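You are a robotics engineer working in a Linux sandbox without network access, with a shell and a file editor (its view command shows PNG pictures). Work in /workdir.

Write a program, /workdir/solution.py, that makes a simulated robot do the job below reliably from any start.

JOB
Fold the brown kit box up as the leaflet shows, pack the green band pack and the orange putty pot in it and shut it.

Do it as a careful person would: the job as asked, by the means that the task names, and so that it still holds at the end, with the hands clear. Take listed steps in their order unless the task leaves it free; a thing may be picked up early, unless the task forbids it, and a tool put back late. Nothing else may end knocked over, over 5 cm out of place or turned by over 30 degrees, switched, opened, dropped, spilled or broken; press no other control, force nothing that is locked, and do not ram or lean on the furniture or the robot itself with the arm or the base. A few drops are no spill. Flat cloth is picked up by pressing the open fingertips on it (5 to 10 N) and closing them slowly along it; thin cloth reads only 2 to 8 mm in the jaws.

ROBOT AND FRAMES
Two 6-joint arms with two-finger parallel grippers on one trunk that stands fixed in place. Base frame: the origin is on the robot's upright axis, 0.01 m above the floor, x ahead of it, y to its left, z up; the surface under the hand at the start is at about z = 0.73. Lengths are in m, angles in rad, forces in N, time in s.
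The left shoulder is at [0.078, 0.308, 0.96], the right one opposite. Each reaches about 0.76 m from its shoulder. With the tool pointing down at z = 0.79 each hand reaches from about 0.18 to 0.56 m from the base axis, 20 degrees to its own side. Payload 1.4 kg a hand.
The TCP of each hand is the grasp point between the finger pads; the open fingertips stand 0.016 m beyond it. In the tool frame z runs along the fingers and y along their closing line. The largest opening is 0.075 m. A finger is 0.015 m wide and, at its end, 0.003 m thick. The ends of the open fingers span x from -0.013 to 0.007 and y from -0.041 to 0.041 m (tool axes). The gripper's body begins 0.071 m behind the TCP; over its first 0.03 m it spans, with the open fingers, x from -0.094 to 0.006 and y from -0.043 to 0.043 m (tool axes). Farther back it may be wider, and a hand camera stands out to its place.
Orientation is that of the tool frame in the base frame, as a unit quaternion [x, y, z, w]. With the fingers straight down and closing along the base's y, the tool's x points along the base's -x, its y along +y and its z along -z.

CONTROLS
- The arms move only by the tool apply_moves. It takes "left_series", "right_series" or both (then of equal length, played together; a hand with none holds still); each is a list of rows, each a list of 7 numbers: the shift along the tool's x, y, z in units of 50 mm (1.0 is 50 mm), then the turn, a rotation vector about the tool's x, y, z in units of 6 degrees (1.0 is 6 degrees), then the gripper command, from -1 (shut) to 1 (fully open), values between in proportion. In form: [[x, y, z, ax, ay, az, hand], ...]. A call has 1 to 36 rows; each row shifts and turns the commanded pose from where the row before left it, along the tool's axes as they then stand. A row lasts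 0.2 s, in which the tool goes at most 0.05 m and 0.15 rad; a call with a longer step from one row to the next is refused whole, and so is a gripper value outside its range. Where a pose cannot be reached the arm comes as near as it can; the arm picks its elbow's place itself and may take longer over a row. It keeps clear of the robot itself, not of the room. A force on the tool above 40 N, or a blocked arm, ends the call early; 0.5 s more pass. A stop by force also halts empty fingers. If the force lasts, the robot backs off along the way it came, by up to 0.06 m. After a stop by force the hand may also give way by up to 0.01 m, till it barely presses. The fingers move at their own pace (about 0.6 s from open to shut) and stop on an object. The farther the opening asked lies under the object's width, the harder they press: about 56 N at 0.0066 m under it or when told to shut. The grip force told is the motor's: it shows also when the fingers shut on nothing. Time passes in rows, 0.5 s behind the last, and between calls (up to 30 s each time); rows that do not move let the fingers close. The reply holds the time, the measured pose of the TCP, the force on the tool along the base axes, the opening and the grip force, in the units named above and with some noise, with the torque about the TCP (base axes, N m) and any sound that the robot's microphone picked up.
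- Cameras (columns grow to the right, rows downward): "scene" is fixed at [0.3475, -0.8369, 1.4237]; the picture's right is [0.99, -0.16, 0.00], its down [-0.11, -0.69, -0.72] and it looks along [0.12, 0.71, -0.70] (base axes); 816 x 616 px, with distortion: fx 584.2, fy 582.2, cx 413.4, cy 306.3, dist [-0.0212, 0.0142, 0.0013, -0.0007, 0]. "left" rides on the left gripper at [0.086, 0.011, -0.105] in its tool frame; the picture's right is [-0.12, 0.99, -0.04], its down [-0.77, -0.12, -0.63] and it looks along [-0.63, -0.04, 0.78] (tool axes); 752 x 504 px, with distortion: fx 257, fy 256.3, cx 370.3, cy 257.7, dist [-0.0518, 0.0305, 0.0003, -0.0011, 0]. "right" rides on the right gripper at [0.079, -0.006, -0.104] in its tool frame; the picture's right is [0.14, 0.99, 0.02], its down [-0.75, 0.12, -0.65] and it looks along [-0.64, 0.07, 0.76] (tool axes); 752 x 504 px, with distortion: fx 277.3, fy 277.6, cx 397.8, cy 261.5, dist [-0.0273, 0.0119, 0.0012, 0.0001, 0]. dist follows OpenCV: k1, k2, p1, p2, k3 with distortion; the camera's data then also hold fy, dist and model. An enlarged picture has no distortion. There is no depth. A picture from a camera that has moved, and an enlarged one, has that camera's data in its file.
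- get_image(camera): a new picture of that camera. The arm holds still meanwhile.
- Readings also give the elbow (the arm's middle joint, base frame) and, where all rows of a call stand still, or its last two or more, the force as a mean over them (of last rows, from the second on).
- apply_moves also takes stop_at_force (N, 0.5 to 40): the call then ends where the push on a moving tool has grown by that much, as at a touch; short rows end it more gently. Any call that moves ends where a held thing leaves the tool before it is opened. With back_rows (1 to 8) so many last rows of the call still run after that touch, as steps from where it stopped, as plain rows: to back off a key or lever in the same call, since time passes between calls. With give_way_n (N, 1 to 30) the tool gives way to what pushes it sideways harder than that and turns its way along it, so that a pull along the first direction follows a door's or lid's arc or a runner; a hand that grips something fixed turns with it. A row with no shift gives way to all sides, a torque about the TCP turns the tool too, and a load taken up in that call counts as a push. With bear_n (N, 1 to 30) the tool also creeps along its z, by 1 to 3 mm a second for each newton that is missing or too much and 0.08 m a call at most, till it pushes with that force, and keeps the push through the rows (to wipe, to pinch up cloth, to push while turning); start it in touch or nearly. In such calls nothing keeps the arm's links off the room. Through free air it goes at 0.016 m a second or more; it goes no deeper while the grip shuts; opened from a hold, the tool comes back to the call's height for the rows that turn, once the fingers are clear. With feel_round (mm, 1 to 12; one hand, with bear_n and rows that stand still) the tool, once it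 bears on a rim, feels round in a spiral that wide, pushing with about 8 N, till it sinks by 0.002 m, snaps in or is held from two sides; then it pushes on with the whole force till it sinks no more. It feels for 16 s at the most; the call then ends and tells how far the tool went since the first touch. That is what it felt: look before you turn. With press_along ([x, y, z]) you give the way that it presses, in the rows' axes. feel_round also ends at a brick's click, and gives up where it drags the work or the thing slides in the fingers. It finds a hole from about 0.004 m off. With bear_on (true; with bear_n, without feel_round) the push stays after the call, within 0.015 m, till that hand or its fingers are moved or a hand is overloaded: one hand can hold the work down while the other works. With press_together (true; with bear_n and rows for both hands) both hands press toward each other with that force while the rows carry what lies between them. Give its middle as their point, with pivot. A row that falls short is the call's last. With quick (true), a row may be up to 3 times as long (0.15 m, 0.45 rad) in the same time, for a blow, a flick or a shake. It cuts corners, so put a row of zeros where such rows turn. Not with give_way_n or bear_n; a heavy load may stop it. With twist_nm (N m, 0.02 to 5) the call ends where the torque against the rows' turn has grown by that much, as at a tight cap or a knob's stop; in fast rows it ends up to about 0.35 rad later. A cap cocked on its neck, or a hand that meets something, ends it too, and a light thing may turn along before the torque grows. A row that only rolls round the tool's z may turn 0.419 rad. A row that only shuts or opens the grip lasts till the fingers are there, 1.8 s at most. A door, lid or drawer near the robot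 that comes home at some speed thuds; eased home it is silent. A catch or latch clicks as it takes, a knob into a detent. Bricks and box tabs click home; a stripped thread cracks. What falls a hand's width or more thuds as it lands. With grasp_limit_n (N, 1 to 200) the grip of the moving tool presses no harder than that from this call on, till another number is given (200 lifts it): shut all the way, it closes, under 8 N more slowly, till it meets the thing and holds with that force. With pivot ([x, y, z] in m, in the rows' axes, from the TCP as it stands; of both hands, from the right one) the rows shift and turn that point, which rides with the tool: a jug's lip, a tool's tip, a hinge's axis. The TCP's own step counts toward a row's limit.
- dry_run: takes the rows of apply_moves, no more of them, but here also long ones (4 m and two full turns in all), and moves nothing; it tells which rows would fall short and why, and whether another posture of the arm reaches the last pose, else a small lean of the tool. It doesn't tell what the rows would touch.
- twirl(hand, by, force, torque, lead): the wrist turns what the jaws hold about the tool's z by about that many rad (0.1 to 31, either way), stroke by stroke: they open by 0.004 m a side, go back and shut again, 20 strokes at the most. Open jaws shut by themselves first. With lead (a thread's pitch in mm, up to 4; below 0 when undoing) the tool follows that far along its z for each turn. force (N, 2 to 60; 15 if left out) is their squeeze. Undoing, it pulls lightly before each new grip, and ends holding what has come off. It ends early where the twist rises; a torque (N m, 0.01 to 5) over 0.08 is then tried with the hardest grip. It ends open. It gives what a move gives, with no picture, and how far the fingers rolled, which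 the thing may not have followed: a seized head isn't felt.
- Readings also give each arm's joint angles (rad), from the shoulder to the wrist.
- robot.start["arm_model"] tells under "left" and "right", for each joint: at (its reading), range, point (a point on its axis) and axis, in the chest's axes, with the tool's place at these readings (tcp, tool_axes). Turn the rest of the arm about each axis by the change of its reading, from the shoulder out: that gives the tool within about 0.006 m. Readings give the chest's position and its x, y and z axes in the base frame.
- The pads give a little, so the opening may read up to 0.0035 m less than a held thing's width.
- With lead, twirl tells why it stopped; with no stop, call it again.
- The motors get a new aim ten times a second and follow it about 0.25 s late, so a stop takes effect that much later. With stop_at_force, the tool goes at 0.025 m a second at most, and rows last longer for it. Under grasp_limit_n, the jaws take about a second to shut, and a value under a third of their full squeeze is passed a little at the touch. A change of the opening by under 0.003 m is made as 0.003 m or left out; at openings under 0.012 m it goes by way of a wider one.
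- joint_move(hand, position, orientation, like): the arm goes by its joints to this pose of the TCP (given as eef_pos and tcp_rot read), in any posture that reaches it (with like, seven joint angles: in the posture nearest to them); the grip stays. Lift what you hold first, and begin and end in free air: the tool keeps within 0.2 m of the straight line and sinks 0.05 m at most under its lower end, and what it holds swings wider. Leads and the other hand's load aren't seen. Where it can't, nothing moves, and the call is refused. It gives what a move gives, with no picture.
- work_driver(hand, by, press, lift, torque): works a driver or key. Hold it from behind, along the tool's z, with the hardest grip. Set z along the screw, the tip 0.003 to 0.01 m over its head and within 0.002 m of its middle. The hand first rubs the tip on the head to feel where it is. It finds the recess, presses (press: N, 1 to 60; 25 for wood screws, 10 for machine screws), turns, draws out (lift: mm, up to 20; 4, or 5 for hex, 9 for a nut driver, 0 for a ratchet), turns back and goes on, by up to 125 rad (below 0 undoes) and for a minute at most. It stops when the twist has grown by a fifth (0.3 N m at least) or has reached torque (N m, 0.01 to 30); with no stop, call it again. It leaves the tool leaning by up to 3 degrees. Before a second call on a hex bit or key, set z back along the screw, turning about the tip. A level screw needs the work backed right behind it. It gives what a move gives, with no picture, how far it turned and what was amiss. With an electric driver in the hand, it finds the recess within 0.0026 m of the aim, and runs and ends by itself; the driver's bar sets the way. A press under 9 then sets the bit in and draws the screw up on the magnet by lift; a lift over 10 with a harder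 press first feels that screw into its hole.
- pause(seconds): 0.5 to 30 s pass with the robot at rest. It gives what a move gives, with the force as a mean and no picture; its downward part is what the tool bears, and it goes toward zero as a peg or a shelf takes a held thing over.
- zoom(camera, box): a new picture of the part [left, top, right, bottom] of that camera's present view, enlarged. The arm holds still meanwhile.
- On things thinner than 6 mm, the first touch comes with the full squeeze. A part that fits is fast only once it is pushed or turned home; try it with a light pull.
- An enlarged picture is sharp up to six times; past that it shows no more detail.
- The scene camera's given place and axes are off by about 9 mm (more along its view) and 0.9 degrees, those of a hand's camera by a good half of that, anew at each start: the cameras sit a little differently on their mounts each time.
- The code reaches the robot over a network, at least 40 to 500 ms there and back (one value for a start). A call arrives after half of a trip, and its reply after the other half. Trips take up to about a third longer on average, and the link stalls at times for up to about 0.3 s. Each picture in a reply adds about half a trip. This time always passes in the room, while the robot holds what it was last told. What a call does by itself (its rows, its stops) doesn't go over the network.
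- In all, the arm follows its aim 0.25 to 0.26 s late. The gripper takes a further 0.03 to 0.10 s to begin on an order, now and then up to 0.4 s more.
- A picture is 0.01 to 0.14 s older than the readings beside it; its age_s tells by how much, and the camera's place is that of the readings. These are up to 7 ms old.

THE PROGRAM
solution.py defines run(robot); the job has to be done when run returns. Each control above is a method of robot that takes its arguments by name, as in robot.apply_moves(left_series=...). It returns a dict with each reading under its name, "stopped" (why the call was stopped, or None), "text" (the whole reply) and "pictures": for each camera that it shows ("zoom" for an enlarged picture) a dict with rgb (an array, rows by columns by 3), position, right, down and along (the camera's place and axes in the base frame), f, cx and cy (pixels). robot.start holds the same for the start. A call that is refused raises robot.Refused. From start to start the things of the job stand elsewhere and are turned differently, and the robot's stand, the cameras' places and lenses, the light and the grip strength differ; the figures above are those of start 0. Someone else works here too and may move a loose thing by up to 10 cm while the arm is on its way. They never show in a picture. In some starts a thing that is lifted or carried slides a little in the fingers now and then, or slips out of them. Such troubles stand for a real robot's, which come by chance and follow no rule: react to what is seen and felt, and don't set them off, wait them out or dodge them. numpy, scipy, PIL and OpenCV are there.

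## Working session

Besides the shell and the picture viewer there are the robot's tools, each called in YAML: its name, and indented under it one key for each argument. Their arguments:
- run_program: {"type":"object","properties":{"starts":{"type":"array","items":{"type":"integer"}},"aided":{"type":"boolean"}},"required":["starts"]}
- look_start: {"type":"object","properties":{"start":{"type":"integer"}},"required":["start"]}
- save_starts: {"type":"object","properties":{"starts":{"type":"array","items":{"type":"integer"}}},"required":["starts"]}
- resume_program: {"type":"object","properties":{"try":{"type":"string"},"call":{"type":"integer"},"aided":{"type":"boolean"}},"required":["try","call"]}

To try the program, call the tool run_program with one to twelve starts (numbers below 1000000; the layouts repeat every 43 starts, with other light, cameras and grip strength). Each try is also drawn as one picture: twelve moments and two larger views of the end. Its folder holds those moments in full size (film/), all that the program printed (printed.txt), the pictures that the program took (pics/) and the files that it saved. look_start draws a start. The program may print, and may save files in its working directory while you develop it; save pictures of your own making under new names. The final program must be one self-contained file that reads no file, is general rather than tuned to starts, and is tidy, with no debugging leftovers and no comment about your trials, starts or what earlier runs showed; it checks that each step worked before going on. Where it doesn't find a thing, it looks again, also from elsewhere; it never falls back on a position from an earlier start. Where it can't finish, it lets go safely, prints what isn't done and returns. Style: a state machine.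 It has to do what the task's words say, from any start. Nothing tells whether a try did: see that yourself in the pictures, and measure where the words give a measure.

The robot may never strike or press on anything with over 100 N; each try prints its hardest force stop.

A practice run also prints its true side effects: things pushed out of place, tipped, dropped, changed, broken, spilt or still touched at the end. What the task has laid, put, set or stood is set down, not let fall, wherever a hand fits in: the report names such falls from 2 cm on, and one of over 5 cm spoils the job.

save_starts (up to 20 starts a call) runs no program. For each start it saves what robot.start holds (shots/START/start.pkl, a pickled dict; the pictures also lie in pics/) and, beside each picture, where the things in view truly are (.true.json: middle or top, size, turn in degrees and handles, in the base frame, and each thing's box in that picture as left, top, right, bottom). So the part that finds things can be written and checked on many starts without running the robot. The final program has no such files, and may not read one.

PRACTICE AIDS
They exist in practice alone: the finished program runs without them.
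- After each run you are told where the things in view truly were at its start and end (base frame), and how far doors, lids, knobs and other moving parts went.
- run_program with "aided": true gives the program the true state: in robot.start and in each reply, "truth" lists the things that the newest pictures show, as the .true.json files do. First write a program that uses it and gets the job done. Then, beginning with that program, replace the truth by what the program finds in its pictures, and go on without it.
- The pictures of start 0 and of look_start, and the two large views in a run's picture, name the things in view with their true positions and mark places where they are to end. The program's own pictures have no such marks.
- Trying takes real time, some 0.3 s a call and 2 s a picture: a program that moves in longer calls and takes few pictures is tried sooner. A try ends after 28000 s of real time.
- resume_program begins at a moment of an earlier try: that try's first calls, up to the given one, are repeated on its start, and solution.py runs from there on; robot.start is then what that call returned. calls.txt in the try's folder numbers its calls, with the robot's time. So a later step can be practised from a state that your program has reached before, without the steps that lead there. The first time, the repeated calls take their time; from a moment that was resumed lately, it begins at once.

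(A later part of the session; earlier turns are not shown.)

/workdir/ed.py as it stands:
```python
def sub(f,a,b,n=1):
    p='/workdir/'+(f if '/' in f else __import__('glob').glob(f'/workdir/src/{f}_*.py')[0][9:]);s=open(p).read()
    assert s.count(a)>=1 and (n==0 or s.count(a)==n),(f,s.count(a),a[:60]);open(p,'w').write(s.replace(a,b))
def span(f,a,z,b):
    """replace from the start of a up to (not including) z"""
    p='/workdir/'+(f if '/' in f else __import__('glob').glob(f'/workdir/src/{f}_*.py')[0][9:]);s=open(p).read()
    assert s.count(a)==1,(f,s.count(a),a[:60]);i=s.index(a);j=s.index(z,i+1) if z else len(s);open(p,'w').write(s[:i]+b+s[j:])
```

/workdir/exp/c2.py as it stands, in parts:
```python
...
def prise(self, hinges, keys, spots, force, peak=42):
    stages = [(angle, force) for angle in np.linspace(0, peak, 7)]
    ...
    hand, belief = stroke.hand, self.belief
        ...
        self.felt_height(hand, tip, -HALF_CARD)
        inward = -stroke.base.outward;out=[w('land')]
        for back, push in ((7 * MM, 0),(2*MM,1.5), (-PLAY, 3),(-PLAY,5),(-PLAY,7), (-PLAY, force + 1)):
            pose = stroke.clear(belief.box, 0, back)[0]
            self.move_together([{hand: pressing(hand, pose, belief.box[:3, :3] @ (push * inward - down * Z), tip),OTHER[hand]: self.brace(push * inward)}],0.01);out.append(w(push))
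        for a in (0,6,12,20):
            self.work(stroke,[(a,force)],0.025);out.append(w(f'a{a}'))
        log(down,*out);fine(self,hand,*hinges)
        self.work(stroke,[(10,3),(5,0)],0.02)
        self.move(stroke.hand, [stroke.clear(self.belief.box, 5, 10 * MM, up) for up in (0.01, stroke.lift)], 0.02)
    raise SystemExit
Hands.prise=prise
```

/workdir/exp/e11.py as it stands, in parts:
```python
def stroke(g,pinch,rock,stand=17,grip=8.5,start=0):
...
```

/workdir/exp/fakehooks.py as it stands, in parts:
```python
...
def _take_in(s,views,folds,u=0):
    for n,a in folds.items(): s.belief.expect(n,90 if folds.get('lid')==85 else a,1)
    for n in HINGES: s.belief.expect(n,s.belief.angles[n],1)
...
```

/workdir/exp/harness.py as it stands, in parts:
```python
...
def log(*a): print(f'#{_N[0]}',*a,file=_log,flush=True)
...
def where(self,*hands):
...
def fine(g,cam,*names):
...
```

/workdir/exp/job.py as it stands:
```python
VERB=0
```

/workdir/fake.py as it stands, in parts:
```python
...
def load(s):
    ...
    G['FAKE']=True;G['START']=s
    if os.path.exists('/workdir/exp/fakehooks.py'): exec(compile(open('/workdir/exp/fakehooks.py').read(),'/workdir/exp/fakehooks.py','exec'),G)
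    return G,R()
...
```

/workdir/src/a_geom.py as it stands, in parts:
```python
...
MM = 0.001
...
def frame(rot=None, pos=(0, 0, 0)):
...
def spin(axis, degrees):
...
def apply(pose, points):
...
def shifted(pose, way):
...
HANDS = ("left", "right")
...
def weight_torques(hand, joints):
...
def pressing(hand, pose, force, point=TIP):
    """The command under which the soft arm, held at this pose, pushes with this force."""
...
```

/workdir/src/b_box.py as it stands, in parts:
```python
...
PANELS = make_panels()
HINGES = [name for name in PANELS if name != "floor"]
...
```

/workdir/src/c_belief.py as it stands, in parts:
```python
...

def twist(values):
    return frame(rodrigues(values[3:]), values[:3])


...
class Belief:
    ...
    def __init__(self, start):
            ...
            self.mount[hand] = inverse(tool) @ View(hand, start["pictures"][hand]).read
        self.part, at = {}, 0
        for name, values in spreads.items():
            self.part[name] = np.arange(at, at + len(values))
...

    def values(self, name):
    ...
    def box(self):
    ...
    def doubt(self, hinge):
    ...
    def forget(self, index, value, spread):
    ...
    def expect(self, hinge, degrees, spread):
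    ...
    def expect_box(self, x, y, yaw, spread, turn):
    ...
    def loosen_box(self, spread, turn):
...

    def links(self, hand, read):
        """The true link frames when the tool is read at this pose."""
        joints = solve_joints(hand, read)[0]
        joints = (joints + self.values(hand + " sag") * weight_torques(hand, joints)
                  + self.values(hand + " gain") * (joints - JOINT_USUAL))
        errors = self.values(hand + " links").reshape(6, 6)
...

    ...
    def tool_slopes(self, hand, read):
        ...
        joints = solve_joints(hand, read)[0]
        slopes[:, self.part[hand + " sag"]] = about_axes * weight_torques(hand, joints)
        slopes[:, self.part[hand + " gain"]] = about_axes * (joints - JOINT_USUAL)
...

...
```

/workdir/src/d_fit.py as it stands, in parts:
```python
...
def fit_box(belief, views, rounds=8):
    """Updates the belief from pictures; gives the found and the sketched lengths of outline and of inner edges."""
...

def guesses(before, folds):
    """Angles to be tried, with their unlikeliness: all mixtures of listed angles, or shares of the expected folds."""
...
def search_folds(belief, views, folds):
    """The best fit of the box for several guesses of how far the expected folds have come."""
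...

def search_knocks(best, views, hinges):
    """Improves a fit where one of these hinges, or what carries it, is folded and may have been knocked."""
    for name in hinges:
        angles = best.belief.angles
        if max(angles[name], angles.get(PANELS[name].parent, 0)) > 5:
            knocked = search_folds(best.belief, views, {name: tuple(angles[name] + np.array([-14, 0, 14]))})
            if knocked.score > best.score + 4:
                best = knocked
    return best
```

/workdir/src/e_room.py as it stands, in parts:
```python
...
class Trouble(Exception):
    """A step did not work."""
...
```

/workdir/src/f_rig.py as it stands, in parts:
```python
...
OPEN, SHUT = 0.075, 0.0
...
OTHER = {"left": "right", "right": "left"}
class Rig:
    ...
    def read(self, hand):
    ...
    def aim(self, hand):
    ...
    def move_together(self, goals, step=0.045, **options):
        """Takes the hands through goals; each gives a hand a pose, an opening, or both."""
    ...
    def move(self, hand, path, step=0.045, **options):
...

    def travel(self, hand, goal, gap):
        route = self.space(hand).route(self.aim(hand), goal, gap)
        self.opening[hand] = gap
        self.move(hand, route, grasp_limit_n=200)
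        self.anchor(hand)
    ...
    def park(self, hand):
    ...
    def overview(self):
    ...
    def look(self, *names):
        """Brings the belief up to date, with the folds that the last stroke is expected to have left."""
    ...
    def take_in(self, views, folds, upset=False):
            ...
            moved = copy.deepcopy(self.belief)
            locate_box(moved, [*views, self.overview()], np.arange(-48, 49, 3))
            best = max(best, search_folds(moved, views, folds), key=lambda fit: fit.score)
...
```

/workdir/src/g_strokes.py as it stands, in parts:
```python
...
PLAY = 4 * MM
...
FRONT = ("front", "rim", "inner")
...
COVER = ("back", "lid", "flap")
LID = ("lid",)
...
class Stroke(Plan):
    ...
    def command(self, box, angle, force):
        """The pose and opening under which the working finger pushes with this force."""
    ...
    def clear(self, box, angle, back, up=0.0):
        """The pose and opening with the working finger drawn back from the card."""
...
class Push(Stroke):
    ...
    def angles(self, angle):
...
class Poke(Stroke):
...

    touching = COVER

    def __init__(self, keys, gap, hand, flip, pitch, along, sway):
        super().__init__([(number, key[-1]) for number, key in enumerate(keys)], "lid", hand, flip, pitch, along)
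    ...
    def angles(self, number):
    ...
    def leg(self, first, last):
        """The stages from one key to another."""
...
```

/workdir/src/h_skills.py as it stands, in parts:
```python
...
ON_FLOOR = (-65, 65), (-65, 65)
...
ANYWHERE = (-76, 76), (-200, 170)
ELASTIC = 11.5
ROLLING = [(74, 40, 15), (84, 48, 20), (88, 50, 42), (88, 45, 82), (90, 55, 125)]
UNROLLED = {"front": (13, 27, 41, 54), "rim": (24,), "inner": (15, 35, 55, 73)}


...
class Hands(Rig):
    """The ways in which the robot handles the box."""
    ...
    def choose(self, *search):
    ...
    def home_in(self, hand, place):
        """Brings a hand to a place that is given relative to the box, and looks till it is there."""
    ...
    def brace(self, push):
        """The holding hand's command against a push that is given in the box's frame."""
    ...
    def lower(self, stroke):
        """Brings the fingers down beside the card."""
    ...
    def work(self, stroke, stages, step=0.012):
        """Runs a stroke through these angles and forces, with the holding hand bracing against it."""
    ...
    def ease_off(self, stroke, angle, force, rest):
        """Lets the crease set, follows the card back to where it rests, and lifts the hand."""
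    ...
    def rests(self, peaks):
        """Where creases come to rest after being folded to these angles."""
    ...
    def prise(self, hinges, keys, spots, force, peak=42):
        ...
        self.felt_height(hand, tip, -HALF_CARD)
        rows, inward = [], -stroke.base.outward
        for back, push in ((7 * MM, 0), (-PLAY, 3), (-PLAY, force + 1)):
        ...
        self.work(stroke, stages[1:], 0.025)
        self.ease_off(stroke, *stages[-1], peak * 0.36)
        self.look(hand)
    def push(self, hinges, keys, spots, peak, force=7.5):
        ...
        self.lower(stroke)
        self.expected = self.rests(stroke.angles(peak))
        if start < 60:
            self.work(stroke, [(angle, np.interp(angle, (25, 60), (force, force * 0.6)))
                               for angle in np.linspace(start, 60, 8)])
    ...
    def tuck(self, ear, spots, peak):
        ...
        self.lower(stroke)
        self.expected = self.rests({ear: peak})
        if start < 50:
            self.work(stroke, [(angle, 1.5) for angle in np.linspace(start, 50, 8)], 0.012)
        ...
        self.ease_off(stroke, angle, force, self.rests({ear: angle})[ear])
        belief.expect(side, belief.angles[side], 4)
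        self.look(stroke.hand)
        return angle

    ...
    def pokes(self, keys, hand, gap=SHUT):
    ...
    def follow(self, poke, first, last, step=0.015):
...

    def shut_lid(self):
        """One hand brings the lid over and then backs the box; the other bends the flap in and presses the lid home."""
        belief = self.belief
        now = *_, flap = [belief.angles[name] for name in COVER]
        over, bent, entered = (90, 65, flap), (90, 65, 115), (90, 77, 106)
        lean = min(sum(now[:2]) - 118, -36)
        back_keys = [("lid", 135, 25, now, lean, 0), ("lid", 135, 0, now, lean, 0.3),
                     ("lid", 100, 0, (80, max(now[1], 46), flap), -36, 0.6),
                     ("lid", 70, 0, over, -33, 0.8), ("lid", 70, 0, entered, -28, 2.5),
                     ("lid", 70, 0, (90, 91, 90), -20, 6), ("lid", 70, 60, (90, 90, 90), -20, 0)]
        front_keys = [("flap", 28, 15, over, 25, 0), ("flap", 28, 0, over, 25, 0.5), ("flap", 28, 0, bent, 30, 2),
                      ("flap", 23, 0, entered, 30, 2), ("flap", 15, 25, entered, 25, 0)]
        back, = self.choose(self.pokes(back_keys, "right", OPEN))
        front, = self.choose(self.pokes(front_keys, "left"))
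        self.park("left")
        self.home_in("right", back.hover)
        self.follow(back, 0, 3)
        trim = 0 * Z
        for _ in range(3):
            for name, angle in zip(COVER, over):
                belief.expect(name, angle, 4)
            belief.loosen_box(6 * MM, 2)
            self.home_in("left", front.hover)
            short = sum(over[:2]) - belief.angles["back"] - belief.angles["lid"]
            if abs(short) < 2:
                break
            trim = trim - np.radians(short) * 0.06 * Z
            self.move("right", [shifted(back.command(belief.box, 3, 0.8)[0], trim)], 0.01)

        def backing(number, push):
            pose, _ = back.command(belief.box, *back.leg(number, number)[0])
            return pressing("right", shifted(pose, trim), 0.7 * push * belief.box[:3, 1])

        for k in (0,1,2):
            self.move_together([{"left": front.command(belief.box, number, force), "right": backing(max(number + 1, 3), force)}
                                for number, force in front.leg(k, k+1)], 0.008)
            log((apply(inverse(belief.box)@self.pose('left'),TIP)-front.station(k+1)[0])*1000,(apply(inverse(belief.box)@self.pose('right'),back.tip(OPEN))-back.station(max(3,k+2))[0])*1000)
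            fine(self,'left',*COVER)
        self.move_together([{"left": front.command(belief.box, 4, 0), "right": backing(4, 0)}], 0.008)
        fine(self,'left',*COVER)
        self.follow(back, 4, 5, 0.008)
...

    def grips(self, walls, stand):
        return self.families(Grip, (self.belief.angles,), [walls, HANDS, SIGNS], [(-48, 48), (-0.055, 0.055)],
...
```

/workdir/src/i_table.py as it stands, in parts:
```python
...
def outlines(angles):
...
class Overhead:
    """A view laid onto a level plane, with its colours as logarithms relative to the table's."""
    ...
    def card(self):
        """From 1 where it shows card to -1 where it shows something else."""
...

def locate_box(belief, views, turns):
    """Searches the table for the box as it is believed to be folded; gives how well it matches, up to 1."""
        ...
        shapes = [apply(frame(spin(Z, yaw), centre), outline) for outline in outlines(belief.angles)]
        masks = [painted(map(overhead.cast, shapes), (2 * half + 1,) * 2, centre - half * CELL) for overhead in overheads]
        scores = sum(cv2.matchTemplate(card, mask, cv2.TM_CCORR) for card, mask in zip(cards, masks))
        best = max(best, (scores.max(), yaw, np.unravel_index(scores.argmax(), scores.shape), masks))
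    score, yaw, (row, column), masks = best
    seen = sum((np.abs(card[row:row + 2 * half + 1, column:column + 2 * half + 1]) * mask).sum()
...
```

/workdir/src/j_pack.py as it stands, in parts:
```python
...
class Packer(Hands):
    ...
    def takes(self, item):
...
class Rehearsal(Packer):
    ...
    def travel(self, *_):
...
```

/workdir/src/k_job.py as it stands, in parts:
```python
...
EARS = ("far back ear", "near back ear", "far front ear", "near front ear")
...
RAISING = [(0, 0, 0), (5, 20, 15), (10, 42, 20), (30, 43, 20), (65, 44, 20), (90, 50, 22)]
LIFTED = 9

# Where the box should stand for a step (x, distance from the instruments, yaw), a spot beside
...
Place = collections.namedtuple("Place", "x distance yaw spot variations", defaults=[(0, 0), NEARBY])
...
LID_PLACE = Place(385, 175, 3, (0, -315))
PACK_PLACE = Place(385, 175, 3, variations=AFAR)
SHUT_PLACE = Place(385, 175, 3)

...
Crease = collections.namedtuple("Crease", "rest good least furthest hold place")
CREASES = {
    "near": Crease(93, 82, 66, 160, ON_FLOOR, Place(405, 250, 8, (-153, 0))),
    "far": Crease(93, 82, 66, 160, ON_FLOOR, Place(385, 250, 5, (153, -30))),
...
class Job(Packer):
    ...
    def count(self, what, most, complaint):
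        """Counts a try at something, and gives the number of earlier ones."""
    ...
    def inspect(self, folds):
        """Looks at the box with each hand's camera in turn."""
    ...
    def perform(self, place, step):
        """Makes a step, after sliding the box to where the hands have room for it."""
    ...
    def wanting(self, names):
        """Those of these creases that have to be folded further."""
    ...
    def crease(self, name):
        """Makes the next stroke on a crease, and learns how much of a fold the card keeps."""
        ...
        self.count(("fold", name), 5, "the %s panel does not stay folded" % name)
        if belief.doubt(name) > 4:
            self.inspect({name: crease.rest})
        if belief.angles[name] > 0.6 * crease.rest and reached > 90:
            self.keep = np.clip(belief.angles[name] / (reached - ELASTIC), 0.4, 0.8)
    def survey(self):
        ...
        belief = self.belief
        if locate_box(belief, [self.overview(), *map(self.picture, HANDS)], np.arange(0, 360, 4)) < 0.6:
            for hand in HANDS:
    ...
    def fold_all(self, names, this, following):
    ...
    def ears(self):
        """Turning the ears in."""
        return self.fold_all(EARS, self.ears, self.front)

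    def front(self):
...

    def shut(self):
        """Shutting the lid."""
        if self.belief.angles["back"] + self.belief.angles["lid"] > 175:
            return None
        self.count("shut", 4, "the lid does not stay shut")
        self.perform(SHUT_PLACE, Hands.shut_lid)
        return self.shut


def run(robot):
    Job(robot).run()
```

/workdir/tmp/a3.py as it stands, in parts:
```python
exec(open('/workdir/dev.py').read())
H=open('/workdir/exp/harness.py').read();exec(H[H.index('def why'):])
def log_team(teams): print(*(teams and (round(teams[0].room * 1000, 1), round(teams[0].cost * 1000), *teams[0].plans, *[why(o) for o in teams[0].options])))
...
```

View /workdir/tmp/m.png

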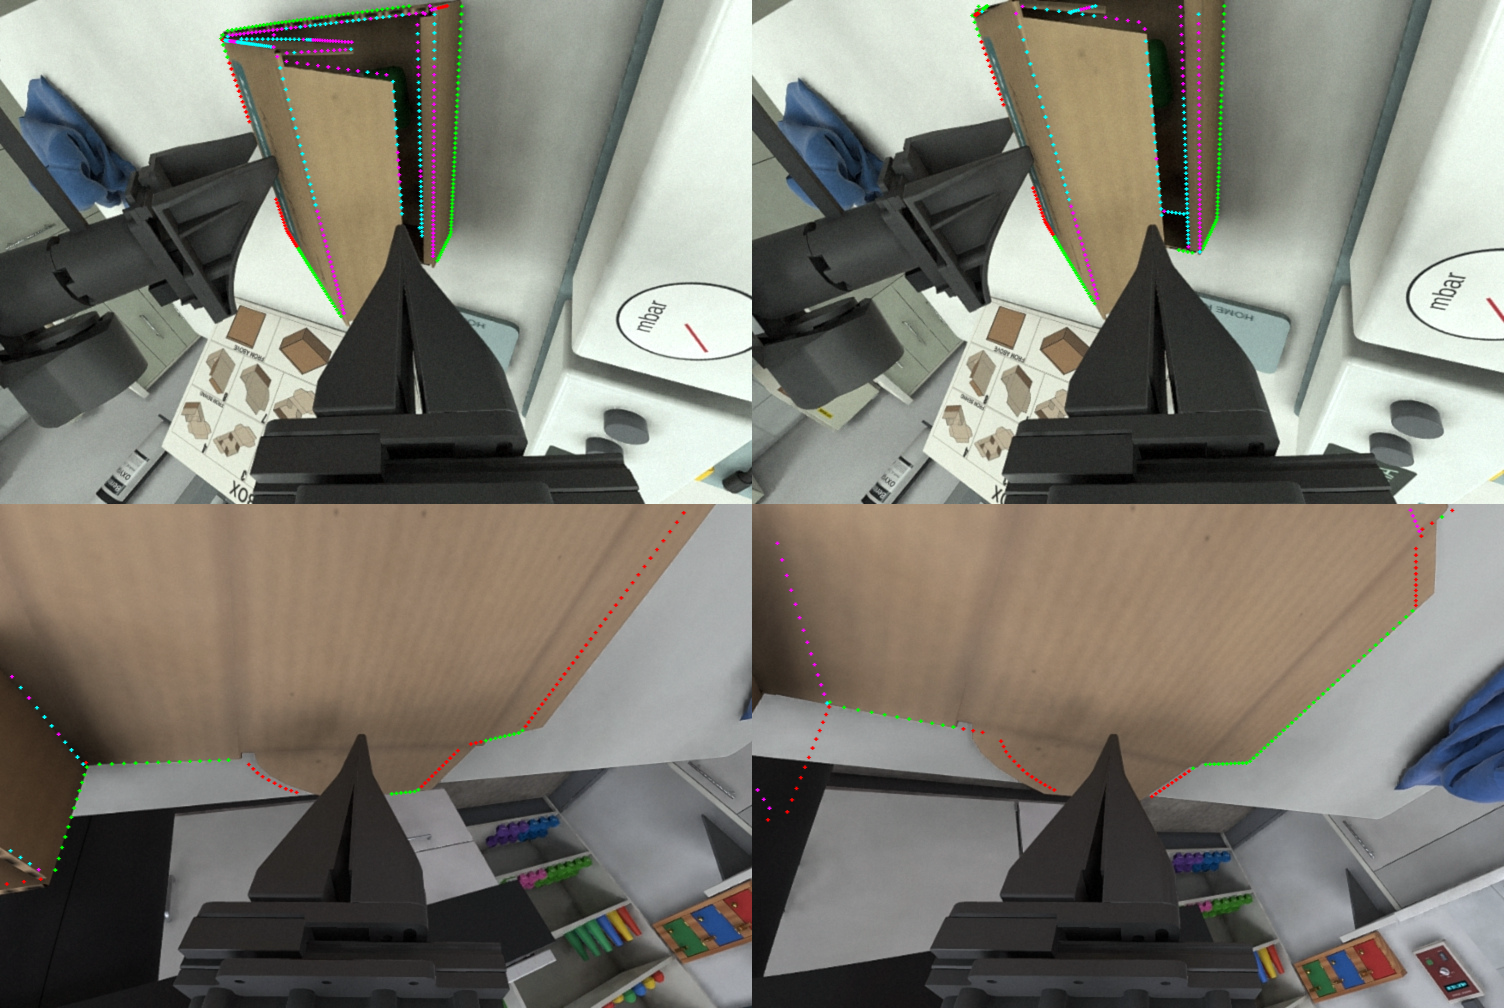

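```bash
cd /workdir && sed -n 14,20p dev.py && cat > tmp/f2.py <<'E'
from ed import *
sub('c','''def twist(values):''','''JOINT_PLAY = np.array([0.002, 0.002, 0.003, 0.005, 0.005, 0.005])


def twist(values):''')
sub('c','''        self.part, at = {}, 0
''','''        spreads.update({hand + " play": JOINT_PLAY for hand in HANDS})
        self.part, at = {}, 0
''')
sub('c','''    def links(self, hand, read):''','''    def loosen_arm(self, hand):
        """Forgets that part of the joints' errors which holds for one posture only."""
        for index, spread in zip(self.part[hand + " play"], JOINT_PLAY):
            self.forget(index, 0, spread)

    def links(self, hand, read):''')
sub('c','''        joints = (joints + self.values(hand + " sag") * weight_torques(hand, joints)
''','''        joints = (joints + self.values(hand + " play") + self.values(hand + " sag") * weight_torques(hand, joints)
''')
sub('c','''        slopes[:, self.part[hand + " sag"]] =''','''        slopes[:, self.part[hand + " play"]] = about_axes
        slopes[:, self.part[hand + " sag"]] =''')
E
PYTHONPATH=. python3 tmp/f2.py
cat >> exp/harness.py <<'E'
def upgrade(b):
    if 'left play' not in b.part:
        n=len(b.mean);b.mean=np.r_[b.mean,np.zeros(12)];c=np.zeros((n+12,)*2);c[:n,:n]=b.cov;c[n:,n:]=np.eye(12)*1e-8;b.cov=c
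        b.part['left play']=n+np.arange(6);b.part['right play']=n+6+np.arange(6)
    return b
_restore=restore
def restore(*a):
    g=_restore(*a);upgrade(g.belief);return g
E
cat >> dev.py <<'E'
_h=open('/workdir/exp/harness.py').read();exec(_h[_h.index('def upgrade'):_h.index('_restore=')])
_lf=loadfit
def loadfit(f):
    b,v,d=_lf(f);return upgrade(b),v,d
E
cat > tmp/rp.py <<'E'
exec(open('/workdir/dev.py').read())
import glob,time
from multiprocessing import Pool
BASE=JOINT_PLAY.copy()
def one(a):
    run,k=a;JOINT_PLAY[:]=BASE*k+1e-5
    F=sorted(glob.glob(f'/workdir/runs/{run}/fit*.pkl'),key=lambda f:int(f.split('fit')[1][:-4]));F=[f for f in F if 21<int(f.split('fit')[1][:-4])<640]
    b=None;T={};sh=[];er=[];ds=[]
    for f in F:
        b0,views,d=loadfit(f);T.update(d['truth'])
        if 'B' not in d['truth'] or T['B'].get('tilt'): continue
        c=np.array(T['B']['centre']);y=T['B']['yaw']%360-180
        if b is None: b=b0;off=b.box[:3,3]-c;oy=b.yaw-y
        b.expect_box(*(c+off)[:2],y+oy,4*MM,2)
        free=[n for n in HINGES if n in d['truth'] and 20<T[n]['now'] and (n in d['folds'])]
        for n in HINGES:
            if n in T: b.expect(n,T[n]['now'],7 if n in free else 1)
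        for v in views:
            if v.name!='scene': b.loosen_arm(v.name)
        fo,sk=fit_box(b,views).T;s=fo@(2,1)/(sk@(2,1)+20);sh.append(s)
        er+=[b.angles[n]-T[n]['now'] for n in free if n not in('rim','inner')]
        if s>.6: off=b.box[:3,3]-c;oy=b.yaw-y;ds.append([*off*1000,oy])
    ds=np.array(ds)
    return f"{run} k={k} n={len(sh)} share {np.mean(sh):.3f} low {np.percentile(sh,5):.2f} angle {np.sqrt(np.mean(np.square(er))):.1f} d {ds[-10:].mean(0).round()} step {np.diff(ds,axis=0).std(0).round(1)}"
with Pool(2) as p: print('\n'.join(p.map(one,[(r,k) for r in sys.argv[2:] for k in eval(sys.argv[1])],1)))
E
head -3 dev.py; time OMP_NUM_THREADS=1 python3 tmp/rp.py 0,1,2 081_start10 083_start10 083_start9 083_start6
```

```text
def vset(d):
    v=View.__new__(View);d=dict(d);v.rgb=cv2.imdecode(d.pop('jpg'),1);v.hidden=cv2.imdecode(d.pop('hid'),0);v.__dict__.update(d);v.smooth=cv2.GaussianBlur(v.rgb.astype(np.float32),(0,0),0.8)+8;return v
def loadfit(f):
    d=pickle.load(open(f,'rb'));b=Belief.__new__(Belief);b.__dict__.update(d['belief']);return b,[vset(v) for v in d['views']],d
class _U(pickle.Unpickler):
    def persistent_load(s,p): return None if p[0]=='robot' else vset(p[1]) if p[0]=='view' else globals()[p[1]]
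def loadck(f): return _U(open(f,'rb')).load()[0]
import glob,pickle,sys,json,time,os
for f in sorted(glob.glob('/workdir/src/[a-z]_*.py')): exec(compile(open(f).read(),f,'exec'))
np.set_printoptions(precision=2,suppress=True,linewidth=200)
081_start10 k=0 n=84 share 0.820 low 0.68 angle 3.7 d [-13.  -2.  13.  -0.] step [5.7 3.2 0.9 0.6]
081_start10 k=1 n=84 share 0.840 low 0.74 angle 3.8 d [-13.  -2.  13.  -0.] step [5.7 2.5 0.8 0.6]
081_start10 k=2 n=84 share 0.844 low 0.74 angle 3.7 d [-12.  -0.  10.  -0.] step [4.7 2.1 0.7 0.6]
083_start10 k=0 n=83 share 0.822 low 0.71 angle 1.1 d [-8. -4. 10. -1.] step [5.4 3.  0.8 0.6]
083_start10 k=1 n=83 share 0.831 low 0.73 angle 1.1 d [-9. -3. 10. -1.] step [4.4 2.3 0.7 0.5]
083_start10 k=2 n=83 share 0.831 low 0.73 angle 1.1 d [-9. -2. 10. -1.] step [3.5 1.8 0.7 0.5]
083_start9 k=0 n=68 share 0.826 low 0.73 angle 2.2 d [-6. -5.  1. -1.] step [2.5 2.3 0.2 0.4]
083_start9 k=1 n=68 share 0.834 low 0.74 angle 2.3 d [-5. -5.  1. -1.] step [1.8 2.1 0.2 0.4]
083_start9 k=2 n=68 share 0.835 low 0.74 angle 2.3 d [-4. -5.  1. -1.] step [1.3 1.8 0.1 0.3]
083_start6 k=0 n=80 share 0.821 low 0.73 angle 1.8 d [-7. -4.  6.  0.] step [2.3 1.9 0.4 0.4]
083_start6 k=1 n=80 share 0.824 low 0.73 angle 2.0 d [-8. -4.  4.  0.] step [2.  1.4 0.4 0.4]
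083_start6 k=2 n=80 share 0.825 low 0.73 angle 1.9 d [-8. -4.  2.  0.] step [1.6 1.1 0.3 0.4]
real	1m20.585s
user	2m35.982s
sys	0m0.751s
```

```bash
cd /workdir && sed -n 75,80p src/i_table.py && cat > tmp/f3.py <<'E'
from ed import *
sub('c','[0.002, 0.002, 0.003, 0.005, 0.005, 0.005]','[0.003, 0.003, 0.004, 0.007, 0.007, 0.007]')
sub('f','''    def travel(self, hand, goal, gap):
''','''    def travel(self, hand, goal, gap):
        if np.linalg.norm((self.aim(hand) - goal) * (0.1, 0.1, 0.1, 1)) > 0.08:
            self.belief.loosen_arm(hand)
''')
# search
sub('f','''locate_box(moved, [*views, self.overview()], np.arange(-48, 49, 3))''','''locate_box(moved, [*views, self.overview()], np.arange(-48, 49, 4), folds)''')
span('i','def locate_box(','        masks = [painted','''def locate_box(belief, views, turns, folds):
    """Searches the table for the box, folded in one of the expected ways; gives how well it matches, up to 1."""
    overheads = [Overhead(belief, view) for view in views]
    half, centre = 100, belief.box[:3, 3]
    cards = [np.pad(overhead.card(), half) for overhead in overheads]
    best = -np.inf,
    for yaw, (angles, _) in itertools.product(belief.yaw + turns, guesses(belief.angles, folds)):
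        shapes = [apply(frame(spin(Z, yaw), centre), outline) for outline in outlines({**belief.angles, **angles})]
''')
sub('i','''        best = max(best, (scores.max(), yaw, np.unravel_index(scores.argmax(), scores.shape), masks))
''','''        if scores.max() > best[0]:
            best = scores.max(), yaw, np.unravel_index(scores.argmax(), scores.shape), masks
''')
sub('k','np.arange(0, 360, 4)) < 0.6','np.arange(0, 360, 4), {}) < 0.6')
span('d','def search_knocks(',None,'''def search_knocks(best, views, hinges):
    """Improves a fit where one of these hinges, or what carries it, is folded and may stand at any other angle."""
    for name in hinges:
        angles = best.belief.angles
        if max(angles[name], angles.get(PANELS[name].parent, 0)) > 5:
            knocked = search_folds(best.belief, views, {name: ANY_ANGLE})
            if knocked.score > best.score + 4 + abs(knocked.belief.angles[name] - angles[name]) / 20:
                best = knocked
    return best
''')
sub('d','''def guesses(before, folds):''','''ANY_ANGLE = tuple(range(-24, 115, 12))


def guesses(before, folds):''')
# sides and ears
sub('k','Crease(93, 82, 66, 160, ON_FLOOR','Crease(91, 79, 66, 153, ON_FLOOR',2)
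sub('h','''        self.expected = self.rests(stroke.angles(peak))
        if start < 60:''','''        self.expected = self.rests(stroke.angles(peak))
        self.expected.update({name: EARS_BENT_BACK for name in stroke.touching if name.endswith(" ear")})
        if start < 60:''')
sub('h','ELASTIC = 11.5\n','ELASTIC = 11.5\nEARS_BENT_BACK = -12\nANY_COVER = {"back": (8, 22, 36, 50, 64, 78, 89), "lid": (16, 31, 46, 61, 76, 90)}\n')
sub('h','''        self.expected = self.rests({ear: peak})
''','''        self.expected = {ear: ANY_ANGLE}
''')
sub('h','''        belief.expect(side, belief.angles[side], 4)
        self.look(stroke.hand)
''','''        belief.expect(side, min(belief.angles[side], 81), 6)
        self.look(*HANDS)
''')
sub('k','''        if belief.doubt(name) > 4:
            self.inspect({name: crease.rest})
''','''        if belief.doubt(name) > 4:
            self.inspect({name: ANY_ANGLE})
''')
sub('k','''        return self.fold_all(EARS, self.ears, self.front)
''','''        if not self.wanting(EARS):
            self.inspect({})
        return self.fold_all(EARS, self.ears, self.front)
''')
# prise
span('h','''        rows, inward = [], -stroke.base.outward''','''        self.ease_off(stroke, *stages[-1]''','''        inward = -stroke.base.outward
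        for back, push in ((7 * MM, 0), (2 * MM, 1.5), (-PLAY, 3), (-PLAY, 6), (-PLAY, force + 1)):
            pose = stroke.clear(belief.box, 0, back)[0]
            self.move_together([{hand: pressing(hand, pose, belief.box[:3, :3] @ (push * inward - 0.6 * force * Z), tip),
                                 OTHER[hand]: self.brace(push * inward)}], 0.01)
        self.where(hand)
        self.expected = stroke.angles(peak * 0.36)
        self.work(stroke, stages[:3], 0.008)
        self.work(stroke, stages[3:], 0.02)
''')
# shut
sub('g','''    touching = COVER

    def __init__(self, keys, gap''','''    touching = COVER + FRONT

    def __init__(self, keys, gap''')
span('h','    def shut_lid(self):','    def grips(self','''    def shut_lid(self):
        """One hand brings the lid over, with a finger behind the box; the other stops the box and bends the flap in."""
        belief = self.belief
        now = *_, flap = [belief.angles[name] for name in COVER]
        over, bent, entered = (90, 65, flap), (90, 65, 115), (90, 77, 106)
        lean = min(sum(now[:2]) - 118, -36)
        back_keys = [("lid", 70, 25, now, lean, 0), ("lid", 70, 0, now, lean, 0.3),
                     ("lid", 60, 0, (86, max(now[1], 44), flap), -36, 1), ("lid", 56, 0, (90, 61, flap), -35, 1),
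                     ("lid", 70, 0, over, -33, 0.8), ("lid", 70, 0, entered, -28, 2.5),
                     ("lid", 70, 0, (90, 91, 90), -20, 6), ("lid", 70, 60, (90, 90, 90), -20, 0)]
        front_keys = [("floor", 100, -44, now, 33, 0), ("floor", 86, -44, over, 35, 0), ("floor", 108, -70, over, 30, 0),
                      ("flap", 28, 15, over, 25, 0), ("flap", 28, 0, over, 25, 0.5), ("flap", 28, 0, bent, 30, 2),
                      ("flap", 23, 0, entered, 30, 2), ("flap", 15, 25, entered, 25, 0)]
        back, = self.choose(self.pokes(back_keys, "right", OPEN))
        front, = self.choose(self.pokes(front_keys, "left"))
        self.park("right")
        self.home_in("left", front.hover)
        self.lower(front)
        self.follow(front, 0, 1)
        self.home_in("right", back.hover)
        try:
            self.follow(back, 0, 4)
            self.where(*HANDS)
            self.follow(front, 1, 3)
            self.enter_flap(back, front, self.poise_lid(back, front))
            self.follow(back, 5, 6, 0.008)
            fine(self,'left',*COVER)
            self.follow(back, 6, 7, 0.01)
        except Trouble:
            self.move("left", [front.clear(belief.box, 2, 0, up) for up in (0.02, 0.08)], 0.015)
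            self.move("right", [back.clear(belief.box, number, 0, 0.02) for number in (3, 2, 0)], 0.015)
            raise
        finally:
            belief.loosen_box(8 * MM, 3)
            for name, angle in zip(COVER, (60, 45, flap)):
                belief.expect(name, angle, 5)
            self.expected = ANY_COVER
        self.expected = {"back": (60, 75, 88), "lid": (50, 64, 78, 91), "flap": (flap, 88)}
        self.look("left", "right")

    def poise_lid(self, back, front):
        """Holds the lid at the height at which its flap clears the front wall; gives the shift that this takes."""
        belief, over, trim = self.belief, back.angles(4), 0 * Z
        for _ in range(4):
            for name, angle in over.items():
                belief.expect(name, angle, 2 if name == "back" else 5)
            belief.loosen_box(6 * MM, 2)
            self.home_in("left", lambda box: front.clear(box, 3, 0, 0.035))
            short = sum(over[name] - belief.angles[name] for name in COVER[:2])
            if abs(short) < 2.5:
                return trim
            trim = np.clip(trim - np.radians(short) * 0.06 * Z, -0.02, 0.02)
            self.move("right", [shifted(back.command(belief.box, 4, 0.8)[0], trim)], 0.01)
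        raise Trouble("the lid does not come to the right height")

    def enter_flap(self, back, front, trim):
        box = self.belief.box

        def backing(number, push):
            pose, _ = back.command(box, *back.leg(number, number)[0])
            return pressing("right", shifted(pose, trim), 0.7 * push * box[:3, 1])

        self.move_together([{"left": front.command(box, number, force), "right": backing(np.clip(number - 1, 4, 5), force)}
                            for number, force in front.leg(3, 7)], 0.008)
        fine(self,'left',*COVER)

''')
span('k','    def shut(self):','def run(robot)','''    def shut(self):
        """Shutting the lid."""
        raised = self.belief.angles["back"] + self.belief.angles["lid"]
        if raised > SHUT_ANGLE:
            return self.check
        if raised < 45 and self.tries["fold", LID] < 3:
            self.tries["fold", LID] += 1
            self.perform(LID_PLACE, Hands.raise_back)
        else:
            self.count("shut", 5, "the lid does not stay shut")
            self.perform(SHUT_PLACE, Hands.shut_lid)
        return self.shut

    def check(self):
        """Seeing that the lid stays shut."""
        self.inspect(ANY_COVER)
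        return None if self.belief.angles["back"] + self.belief.angles["lid"] > SHUT_ANGLE else self.shut


''')
sub('k','LIFTED = 9\n','LIFTED, SHUT_ANGLE = 9, 175\n')
sub('k','SHUT_PLACE = Place(385, 175, 3)','SHUT_PLACE = Place(385, 200, 3)')
sub('exp/fakehooks.py',"s.belief.expect(n,90 if folds.get('lid')==85 else a,1)","s.belief.expect(n,(90 if n in COVER or 'back' in n else 78) if isinstance(a,tuple) else a,1)")
E
PYTHONPATH=. python3 tmp/f3.py && ./mk exp/job.py && cat > FK <<'E'
#!/bin/bash
(timeout 570 python3 fake.py $@ 2>&1 | tail -50 | sed -E 's/(shifts[0-9]+) .*/\1/' | cut -c1-200); for s in $@; do grep -E "planned|stand" tmp/fake$s/log.txt | sed -E 's/ +/ /g' | awk '/stand/{n++; r=$(NF-1); if(r>b||n==1)b=r} /planned/{if(n&&(b<3||n>1))printf "%s-%s-%s:%d(%d) ",$3,substr($4,1,1),$5,b,n; n=0} END{print ""}'; done
E
chmod +x FK; ./FK 4 8 10 14
```

```text
               for card, mask in zip(cards, masks))
    belief.expect_box(*GRID[row, column, :2], (yaw + 180) % 360 - 180, 12 * MM, 3)
    return score / (seen + 300)


def table_colours(belief, views):
4 cpu101 t1060 n430 short0 shifts6
8 cpu159 t1109 n446 short0 shifts9
10 cpu70 t835 n381 short0 shifts5
Not done: creasing the lid's wings and flap, and all that follows it (the near wing panel does not stay folded).
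Not done: creasing the lid's wings and flap, and all that follows it (the near wing panel does not stay folded).
14 cpu65 t823 n380 short0 shifts3
Tuck-r-far:10(3) Clasp-l-inner:3(6) Take-r-green:0(1) Poke-r-lid:7(7) 
Tuck-r-far:4(4) Tuck-l-near:3(3) Clasp-l-inner:3(4) Prise-r-near:4(10) Poke-r-lid:3(3) 
Prise-r-near:4(3) Push-l-inner:3(2) 
Tuck-r-far:2(2) Tuck-l-near:2(1) Clasp-l-inner:0(1) 
```

```bash
cd /workdir && W=110 ./B 083:6 735 855 | grep -v "item orang"; echo; W=110 ./B 083:10 840 905 | grep -v "item orang"; sed -n '/^class Packer/,$p' src/j_pack.py
```

```text
#742 CK pack t1456
#744 item green 0.58 [602 -1 743] 100 [599 -4 759] 102.0 16
#746 item green 0.47 [594 4 753] 104 [599 -4 759] 102.0 16
#749 item green 0.53 [595 -10 753] 104 [599 -4 759] 102.0 16
#751 item green 0.53 [596 -1 743] 105 [599 -4 759] 102.0 16
#753 item green 0.86 [597 -5 744] 105 [599 -4 759] 102.0 16
#753 roomiest 16.9 1 Grip right near at-0 f1 p-0 g0
#756 TROUBLE the right hand's way is barred
#767 item green 0.56 [579 13 741] 37
#771 item green 0.69 [600 2 742] 102 [599 -4 759] 102.0 16
#771 roomiest 19.0 1 Grip right far at-0 f-1 p1 g0
#780 Take right green e0 s85 t-1 l21 r-3 a-3 g69
#780 Put right -30,-7 y-84 l16 r-1 [41.9 13.9 7.6]
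#780 Nudge left v4 t-0 l41
#784 item green 0.86 [593 4 742] 104 [599 -4 759] 102.0 16 CK790
#792 item green 0.53 [609 -57 742] 158 [552 -40 751] 151.0 0
#794 item green 0.5 [545 -36 742] 162 [552 -40 751] 151.0 0
#797 item green 0.17 [547 -41 742] 147 [552 -40 751] 151.0 0
#799 item green 0.39 [506 -54 742] 76 [552 -40 751] 151.0 0
#801 item green 1.0 [544 -40 742] 152 [552 -40 751] 151.0 0
#801 roomiest 18.0 1 Grip right near at0 f1 p-1 g0
#808 Take right green e180 s0 t2 l22 r3 a0 g69
#808 Put right -31,8 y91 l15 r1 [47.4 13.5 8.4]
#810 item green 0.83 [546 -43 742] 151 [552 -40 751] 151.0 0
#818 released
#819 roomiest 7.2 5 Put right -32,8 y93 l15 r1 [42.2 12.5 8.3]
#822 TROUBLE the green band pack has slipped out of the jaws
#833 item green 0.92 [557 -37 742] 153
#836 item green 0.47 [554 -30 742] 152 [556 -38 757] 152.0 13
#838 item green 0.69 [556 -33 742] 154 [556 -38 757] 152.0 13
#838 Take right green e180 s0 t2 l23 r5 a-3 g69
#838 Put right -31,8 y92 l15 r1 [46.2 12.8 7.4]
#841 item green 0.92 [555 -41 742] 154 [556 -38 757] 152.0 13 CK848
#848 roomiest 7.9 5 Put right -31,8 y95 l15 r1 [41.2 12.4 8]
#850 in hand 0.61 [-2.2 0.5 -0.3] [0.1 -0.6 -0.8]
#855 item green 1.0 [359 -62 745] 95 [366 -61 754] -85.0 0 CK
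#855 Poke right lid at0 f-1 p5 s-0.2 g75
#855 Poke left lid at-0 f-1 p0 s0.1 g0

#840 item green 1.0 [664 -6 756] 94 [686 -3 762] -87.0 0
#840 roomiest 14.9 1 Grip right near at0 f1 p2 g0
#845 fit r 0.57 -25 -3 2 -2 
#850 Take right green e0 s130 t-2 l29 r-2 a-6 g69
#850 Put right -34,-8 y-85 l20 r-2 [34.9 12.7 4.5]
#850 Nudge right v-16 t-47 l54
#852 item green 0.97 [687 -13 757] 92 [686 -3 762] -87.0 0
#852 TROUBLE the green band pack is no longer where it was
#861 item green 0.69 [669 -8 756] 91
#864 item green 1.0 [663 -6 756] 94 [686 -3 762] -87.0 0
#864 roomiest 15.9 1 Grip right near at0 f1 p1 g0
#874 Take right green e0 s130 t-0 l29 r-2 a-3 g68
#874 Put right -34,-8 y-84 l21 r-2 [34.5 12.6 4.5]
#874 Nudge right v-17 t-47 l54
#876 item green 1.0 [687 -12 758] 91 [686 -3 762] -87.0 0
#876 TROUBLE the green band pack is no longer where it was
#888 item green 1.0 [664 -6 756] 93 [686 -3 762] -87.0 0
#888 roomiest 15.9 1 Grip right far at0 f-1 p-1 g0
#900 Take right green e0 s130 t-1 l30 r-2 a-2 g69
#900 Put right -33,-7 y-84 l21 r-1 [36 12.9 3.8]
#900 Nudge right v-13 t-48 l54
#902 item green 1.0 [685 -8 758] 93 [686 -3 762] -87.0 0
#902 TROUBLE the green band pack is no longer where it was
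class Packer(Hands):
    """Finds the items, takes them and sets them down in the box."""

    def __init__(self, robot):
        super().__init__(robot)
        self.items, self.map, self.taken = make_items(), None, None

    @property
    def loose(self):
        return [item for item in self.items if item.packed is None]

    def sight(self, item, views):
        """Takes in where these views show an item lying; tells whether they do."""
        pose, share = max((item.find(self.belief, self.map, view) for view in views), key=lambda found: found[1])
        report_item(item, pose, share)
        if share > 0.6:
            if item.pose is not None and pose[:3, 0] @ item.pose[:3, 0] < 0:
                pose = pose @ frame(spin(Z, 180))
            item.pose, self.obstacles[item.name] = pose, apply(pose, item.bulk)
            place = inverse(self.belief.box) @ pose
            if self.locked and stowed_by(item, place).min() > -4 * MM:
                item.packed = place
                del self.obstacles[item.name]
        return share > 0.6

    def seek(self, item):
        """Looks for an item where it was last seen, and then all over the table."""
        centre = self.belief.box[:3, 3]
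        targets = [] if item.pose is None else [item.pose[:3, 3]]
        for target in targets + [centre + way for way in (0.15 * X, 0 * X, 0.12 * X - 0.15 * Y)]:
            for hand, turn in itertools.product(HANDS[::1 if target[1] > -0.05 else -1], (0, 45)):
                with contextlib.suppress(NoRoom):
                    view = self.peer(hand, target, turn)
                    for other in self.loose:
                        if other is not item:
                            self.sight(other, [view])
                    if self.sight(item, [view]):
                        return
        raise Trouble("the %s is not to be seen" % item.name)

    def peer(self, hand, target, turn=0):
        self.park(OTHER[hand])
        self.travel(hand, self.viewpoint(hand, target, turn, 0, 0.13), OPEN)
        return self.picture(hand)

    def takes(self, item):
        found = []
        for hand in HANDS:
            way = (item.pose[:3, 3] - SHOULDER[hand])[:2]
            far = np.interp(np.linalg.norm(way), (0.5, 0.7), (0, 1))
            if item.round:
                choices, turn, along = [[bearing_of(way) - bearing_of(item.pose[:3, 0])], [0]], 100 - 75 * far, 9 * MM
            else:
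                nearer = -np.sign(item.pose[0, 1])
                choices, turn, along = [(0, 180), np.array([0, 35, 85, 130, -40]) * MM * nearer], 22, 32 * MM
            found += self.families(Take, (item, hand), choices,
                                   [(-turn, turn), (45 * far - 10, 55), (-10, 10), (-along, 0), (13 * MM, 22 * MM)])
        return found

    def puts(self, take):
        other, = (each for each in self.items if each is not take.item)
        others = [other.packed] if other.packed is not None else other.berths
        return self.families(Put, (take.item, other, others, take.hand, take.lean), [(-90, -45, 0, 45, 90) * 2],
                             [(-25, 25), (-0.05, 0.05), (-0.038, 0.038), (-15, 35), (-8, 8)])

    def choose_for(self, item, families):
        """The best plan for handling an item, which does not count as being in the way itself."""
        body = self.obstacles.pop(item.name)
        try:
            return self.choose(families)[0]
        finally:
            self.obstacles[item.name] = body

    def fetch(self, item):
        """Takes an item in such a way that it can be put into the box, or first draws it aside for that."""
        take = self.choose_for(item, self.takes(item))
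        item.grip = shifted(straddle(take.lean, 0, 0), take.along * X + 2 * MM * Z)
        self.choose_for(item, self.puts(take))
        if take.aside:
            self.nudge(self.choose_for(item, self.families(Nudge, (take,), [HANDS * 2], [(-40, 40), (-90, 90), (15, 60)])))
        else:
            self.take(take)

    def approach(self, plan, gap):
        """Brings the fingertips down beside an item, if it still lies there; gives the trim that this needs."""
        hand, item, expected = plan.hand, plan.item, plan.pose(0.05)
        self.park(OTHER[hand])
        self.travel(hand, expected, gap)
        seen = self.sight(item, [self.picture(hand)])
        if not seen or np.linalg.norm(apply(plan.pose(0.05), WRIST) - apply(expected, WRIST)) > 0.02:
            raise Trouble("the %s is no longer where it was" % item.name)
        return (self.land(hand, plan.pose(0)) - plan.pose(0))[:3, 3]

    def nudge(self, nudge):
        trim = self.approach(nudge, SHUT)
        self.move(nudge.hand, [shifted(pose, trim) for pose in nudge.path()], 0.006)

    def take(self, take):
        hand, item = take.hand, take.item
        trim = self.approach(take, take.gap)
        self.move(hand, [shifted(take.pose(2.5 * MM), trim), SHUT, SHUT], 0.01, grasp_limit_n=14)
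        self.where(hand)
        if not -6 * MM < self.gap(hand) - item.size[1] < 9 * MM:
            raise Trouble("the jaws have missed the %s" % item.name)
        self.taken = take
        del self.obstacles[item.name]
        self.move(hand, [take.pose(0.05)], 0.02)

    def carrying(self, hand):
        return bool(self.taken) and self.taken.hand == hand and self.gap(hand) > self.taken.item.size[1] / 2

    def carry(self, goal):
        hand, item = self.taken.hand, self.taken.item
        space = self.space(hand)
        space.load = apply(inverse(item.grip), block(*zip(item.body.min(0) - 8 * MM, item.body.max(0) + 8 * MM)))[None]
        self.move(hand, space.route(self.aim(hand), goal, self.gap(hand)), 0.03)
        self.anchor(hand)

    def check_grip(self):
        """Sees how the item now sits in the jaws, and where the box is below it."""
        hand, item = self.taken.hand, self.taken.item
        view = self.picture(hand)
        camera, (rays, plain) = self.belief.camera(view)[0], item.rays(view)
        if not self.carrying(hand):
            raise Trouble("the %s has slipped out of the jaws" % item.name)
        pose = self.pose(hand) @ inverse(item.grip)
        own = unit(rays) @ unit(apply(inverse(camera), pose[:3, 3])) > 0.8
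        if own.any():
            seen, share = item.fit(camera, rays[own], plain[own], [pose], (0.012, 0.001, 0.004, 0.02, 0.15, 0.02))
            log('in hand', round(share, 2), (inverse(pose) @ seen)[:3, 3] * 1000, np.degrees(rotvec((inverse(pose) @ seen)[:3, :3])))
            pose = seen if share > 0.3 else pose
        item.grip = inverse(pose) @ self.pose(hand)
        view.hide([apply(inverse(camera) @ pose, item.body[::5])])
        self.take_in([view], {})

    def put(self):
        hand, item, belief = self.taken.hand, self.taken.item, self.belief
        put, = self.choose(self.puts(self.taken))
        self.carry(put.hover(belief.box))
        self.check_grip()
        trim = self.settle(hand, put.hover(belief.box))
        self.set_down(shifted(put.pose(belief.box, 0), trim), put.gap, 0.075)
        item.pose = belief.box @ put.place
        if not self.sight(item, [self.picture(hand)]):
            self.seek(item)

    def set_down(self, pose, gap, lift):
        hand = self.taken.hand
        self.move(hand, [shifted(pose, 1.5 * MM * Z)], 0.01, stop_at_force=GUARD)
        self.where(hand)
        self.taken = None
        self.move(hand, [gap, gap, gap, shifted(pose, lift * Z)], 0.015)


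class Rehearsal(Packer):
    """Plans a step, up to its first move, for the box at a stand; notes the plans and their room."""

    def __init__(self, hands, stand, step):
        vars(self).update(vars(hands), belief=copy.deepcopy(hands.belief), stand=stand, plans=[], room=np.inf)
        self.elsewhere = (stand != hands.belief.stand).any()
        if self.elsewhere:
            self.hold = None
            self.belief.expect_box(*stand, MM, 1)
        with contextlib.suppress(Trouble):
            step(self)

    def choose(self, *search):
        room, plans = roomiest(*search)
        self.room = min(self.room, room)
        self.plans.append(plans)
        return plans or self.travel()

    @property
    def strain(self):
        return sum(plan.cost for plans in self.plans for plan in plans or ()) - 20 * min(self.room, ENOUGH)

    def travel(self, *_):
        raise Trouble("a rehearsal makes no moves")

    move = travel
```

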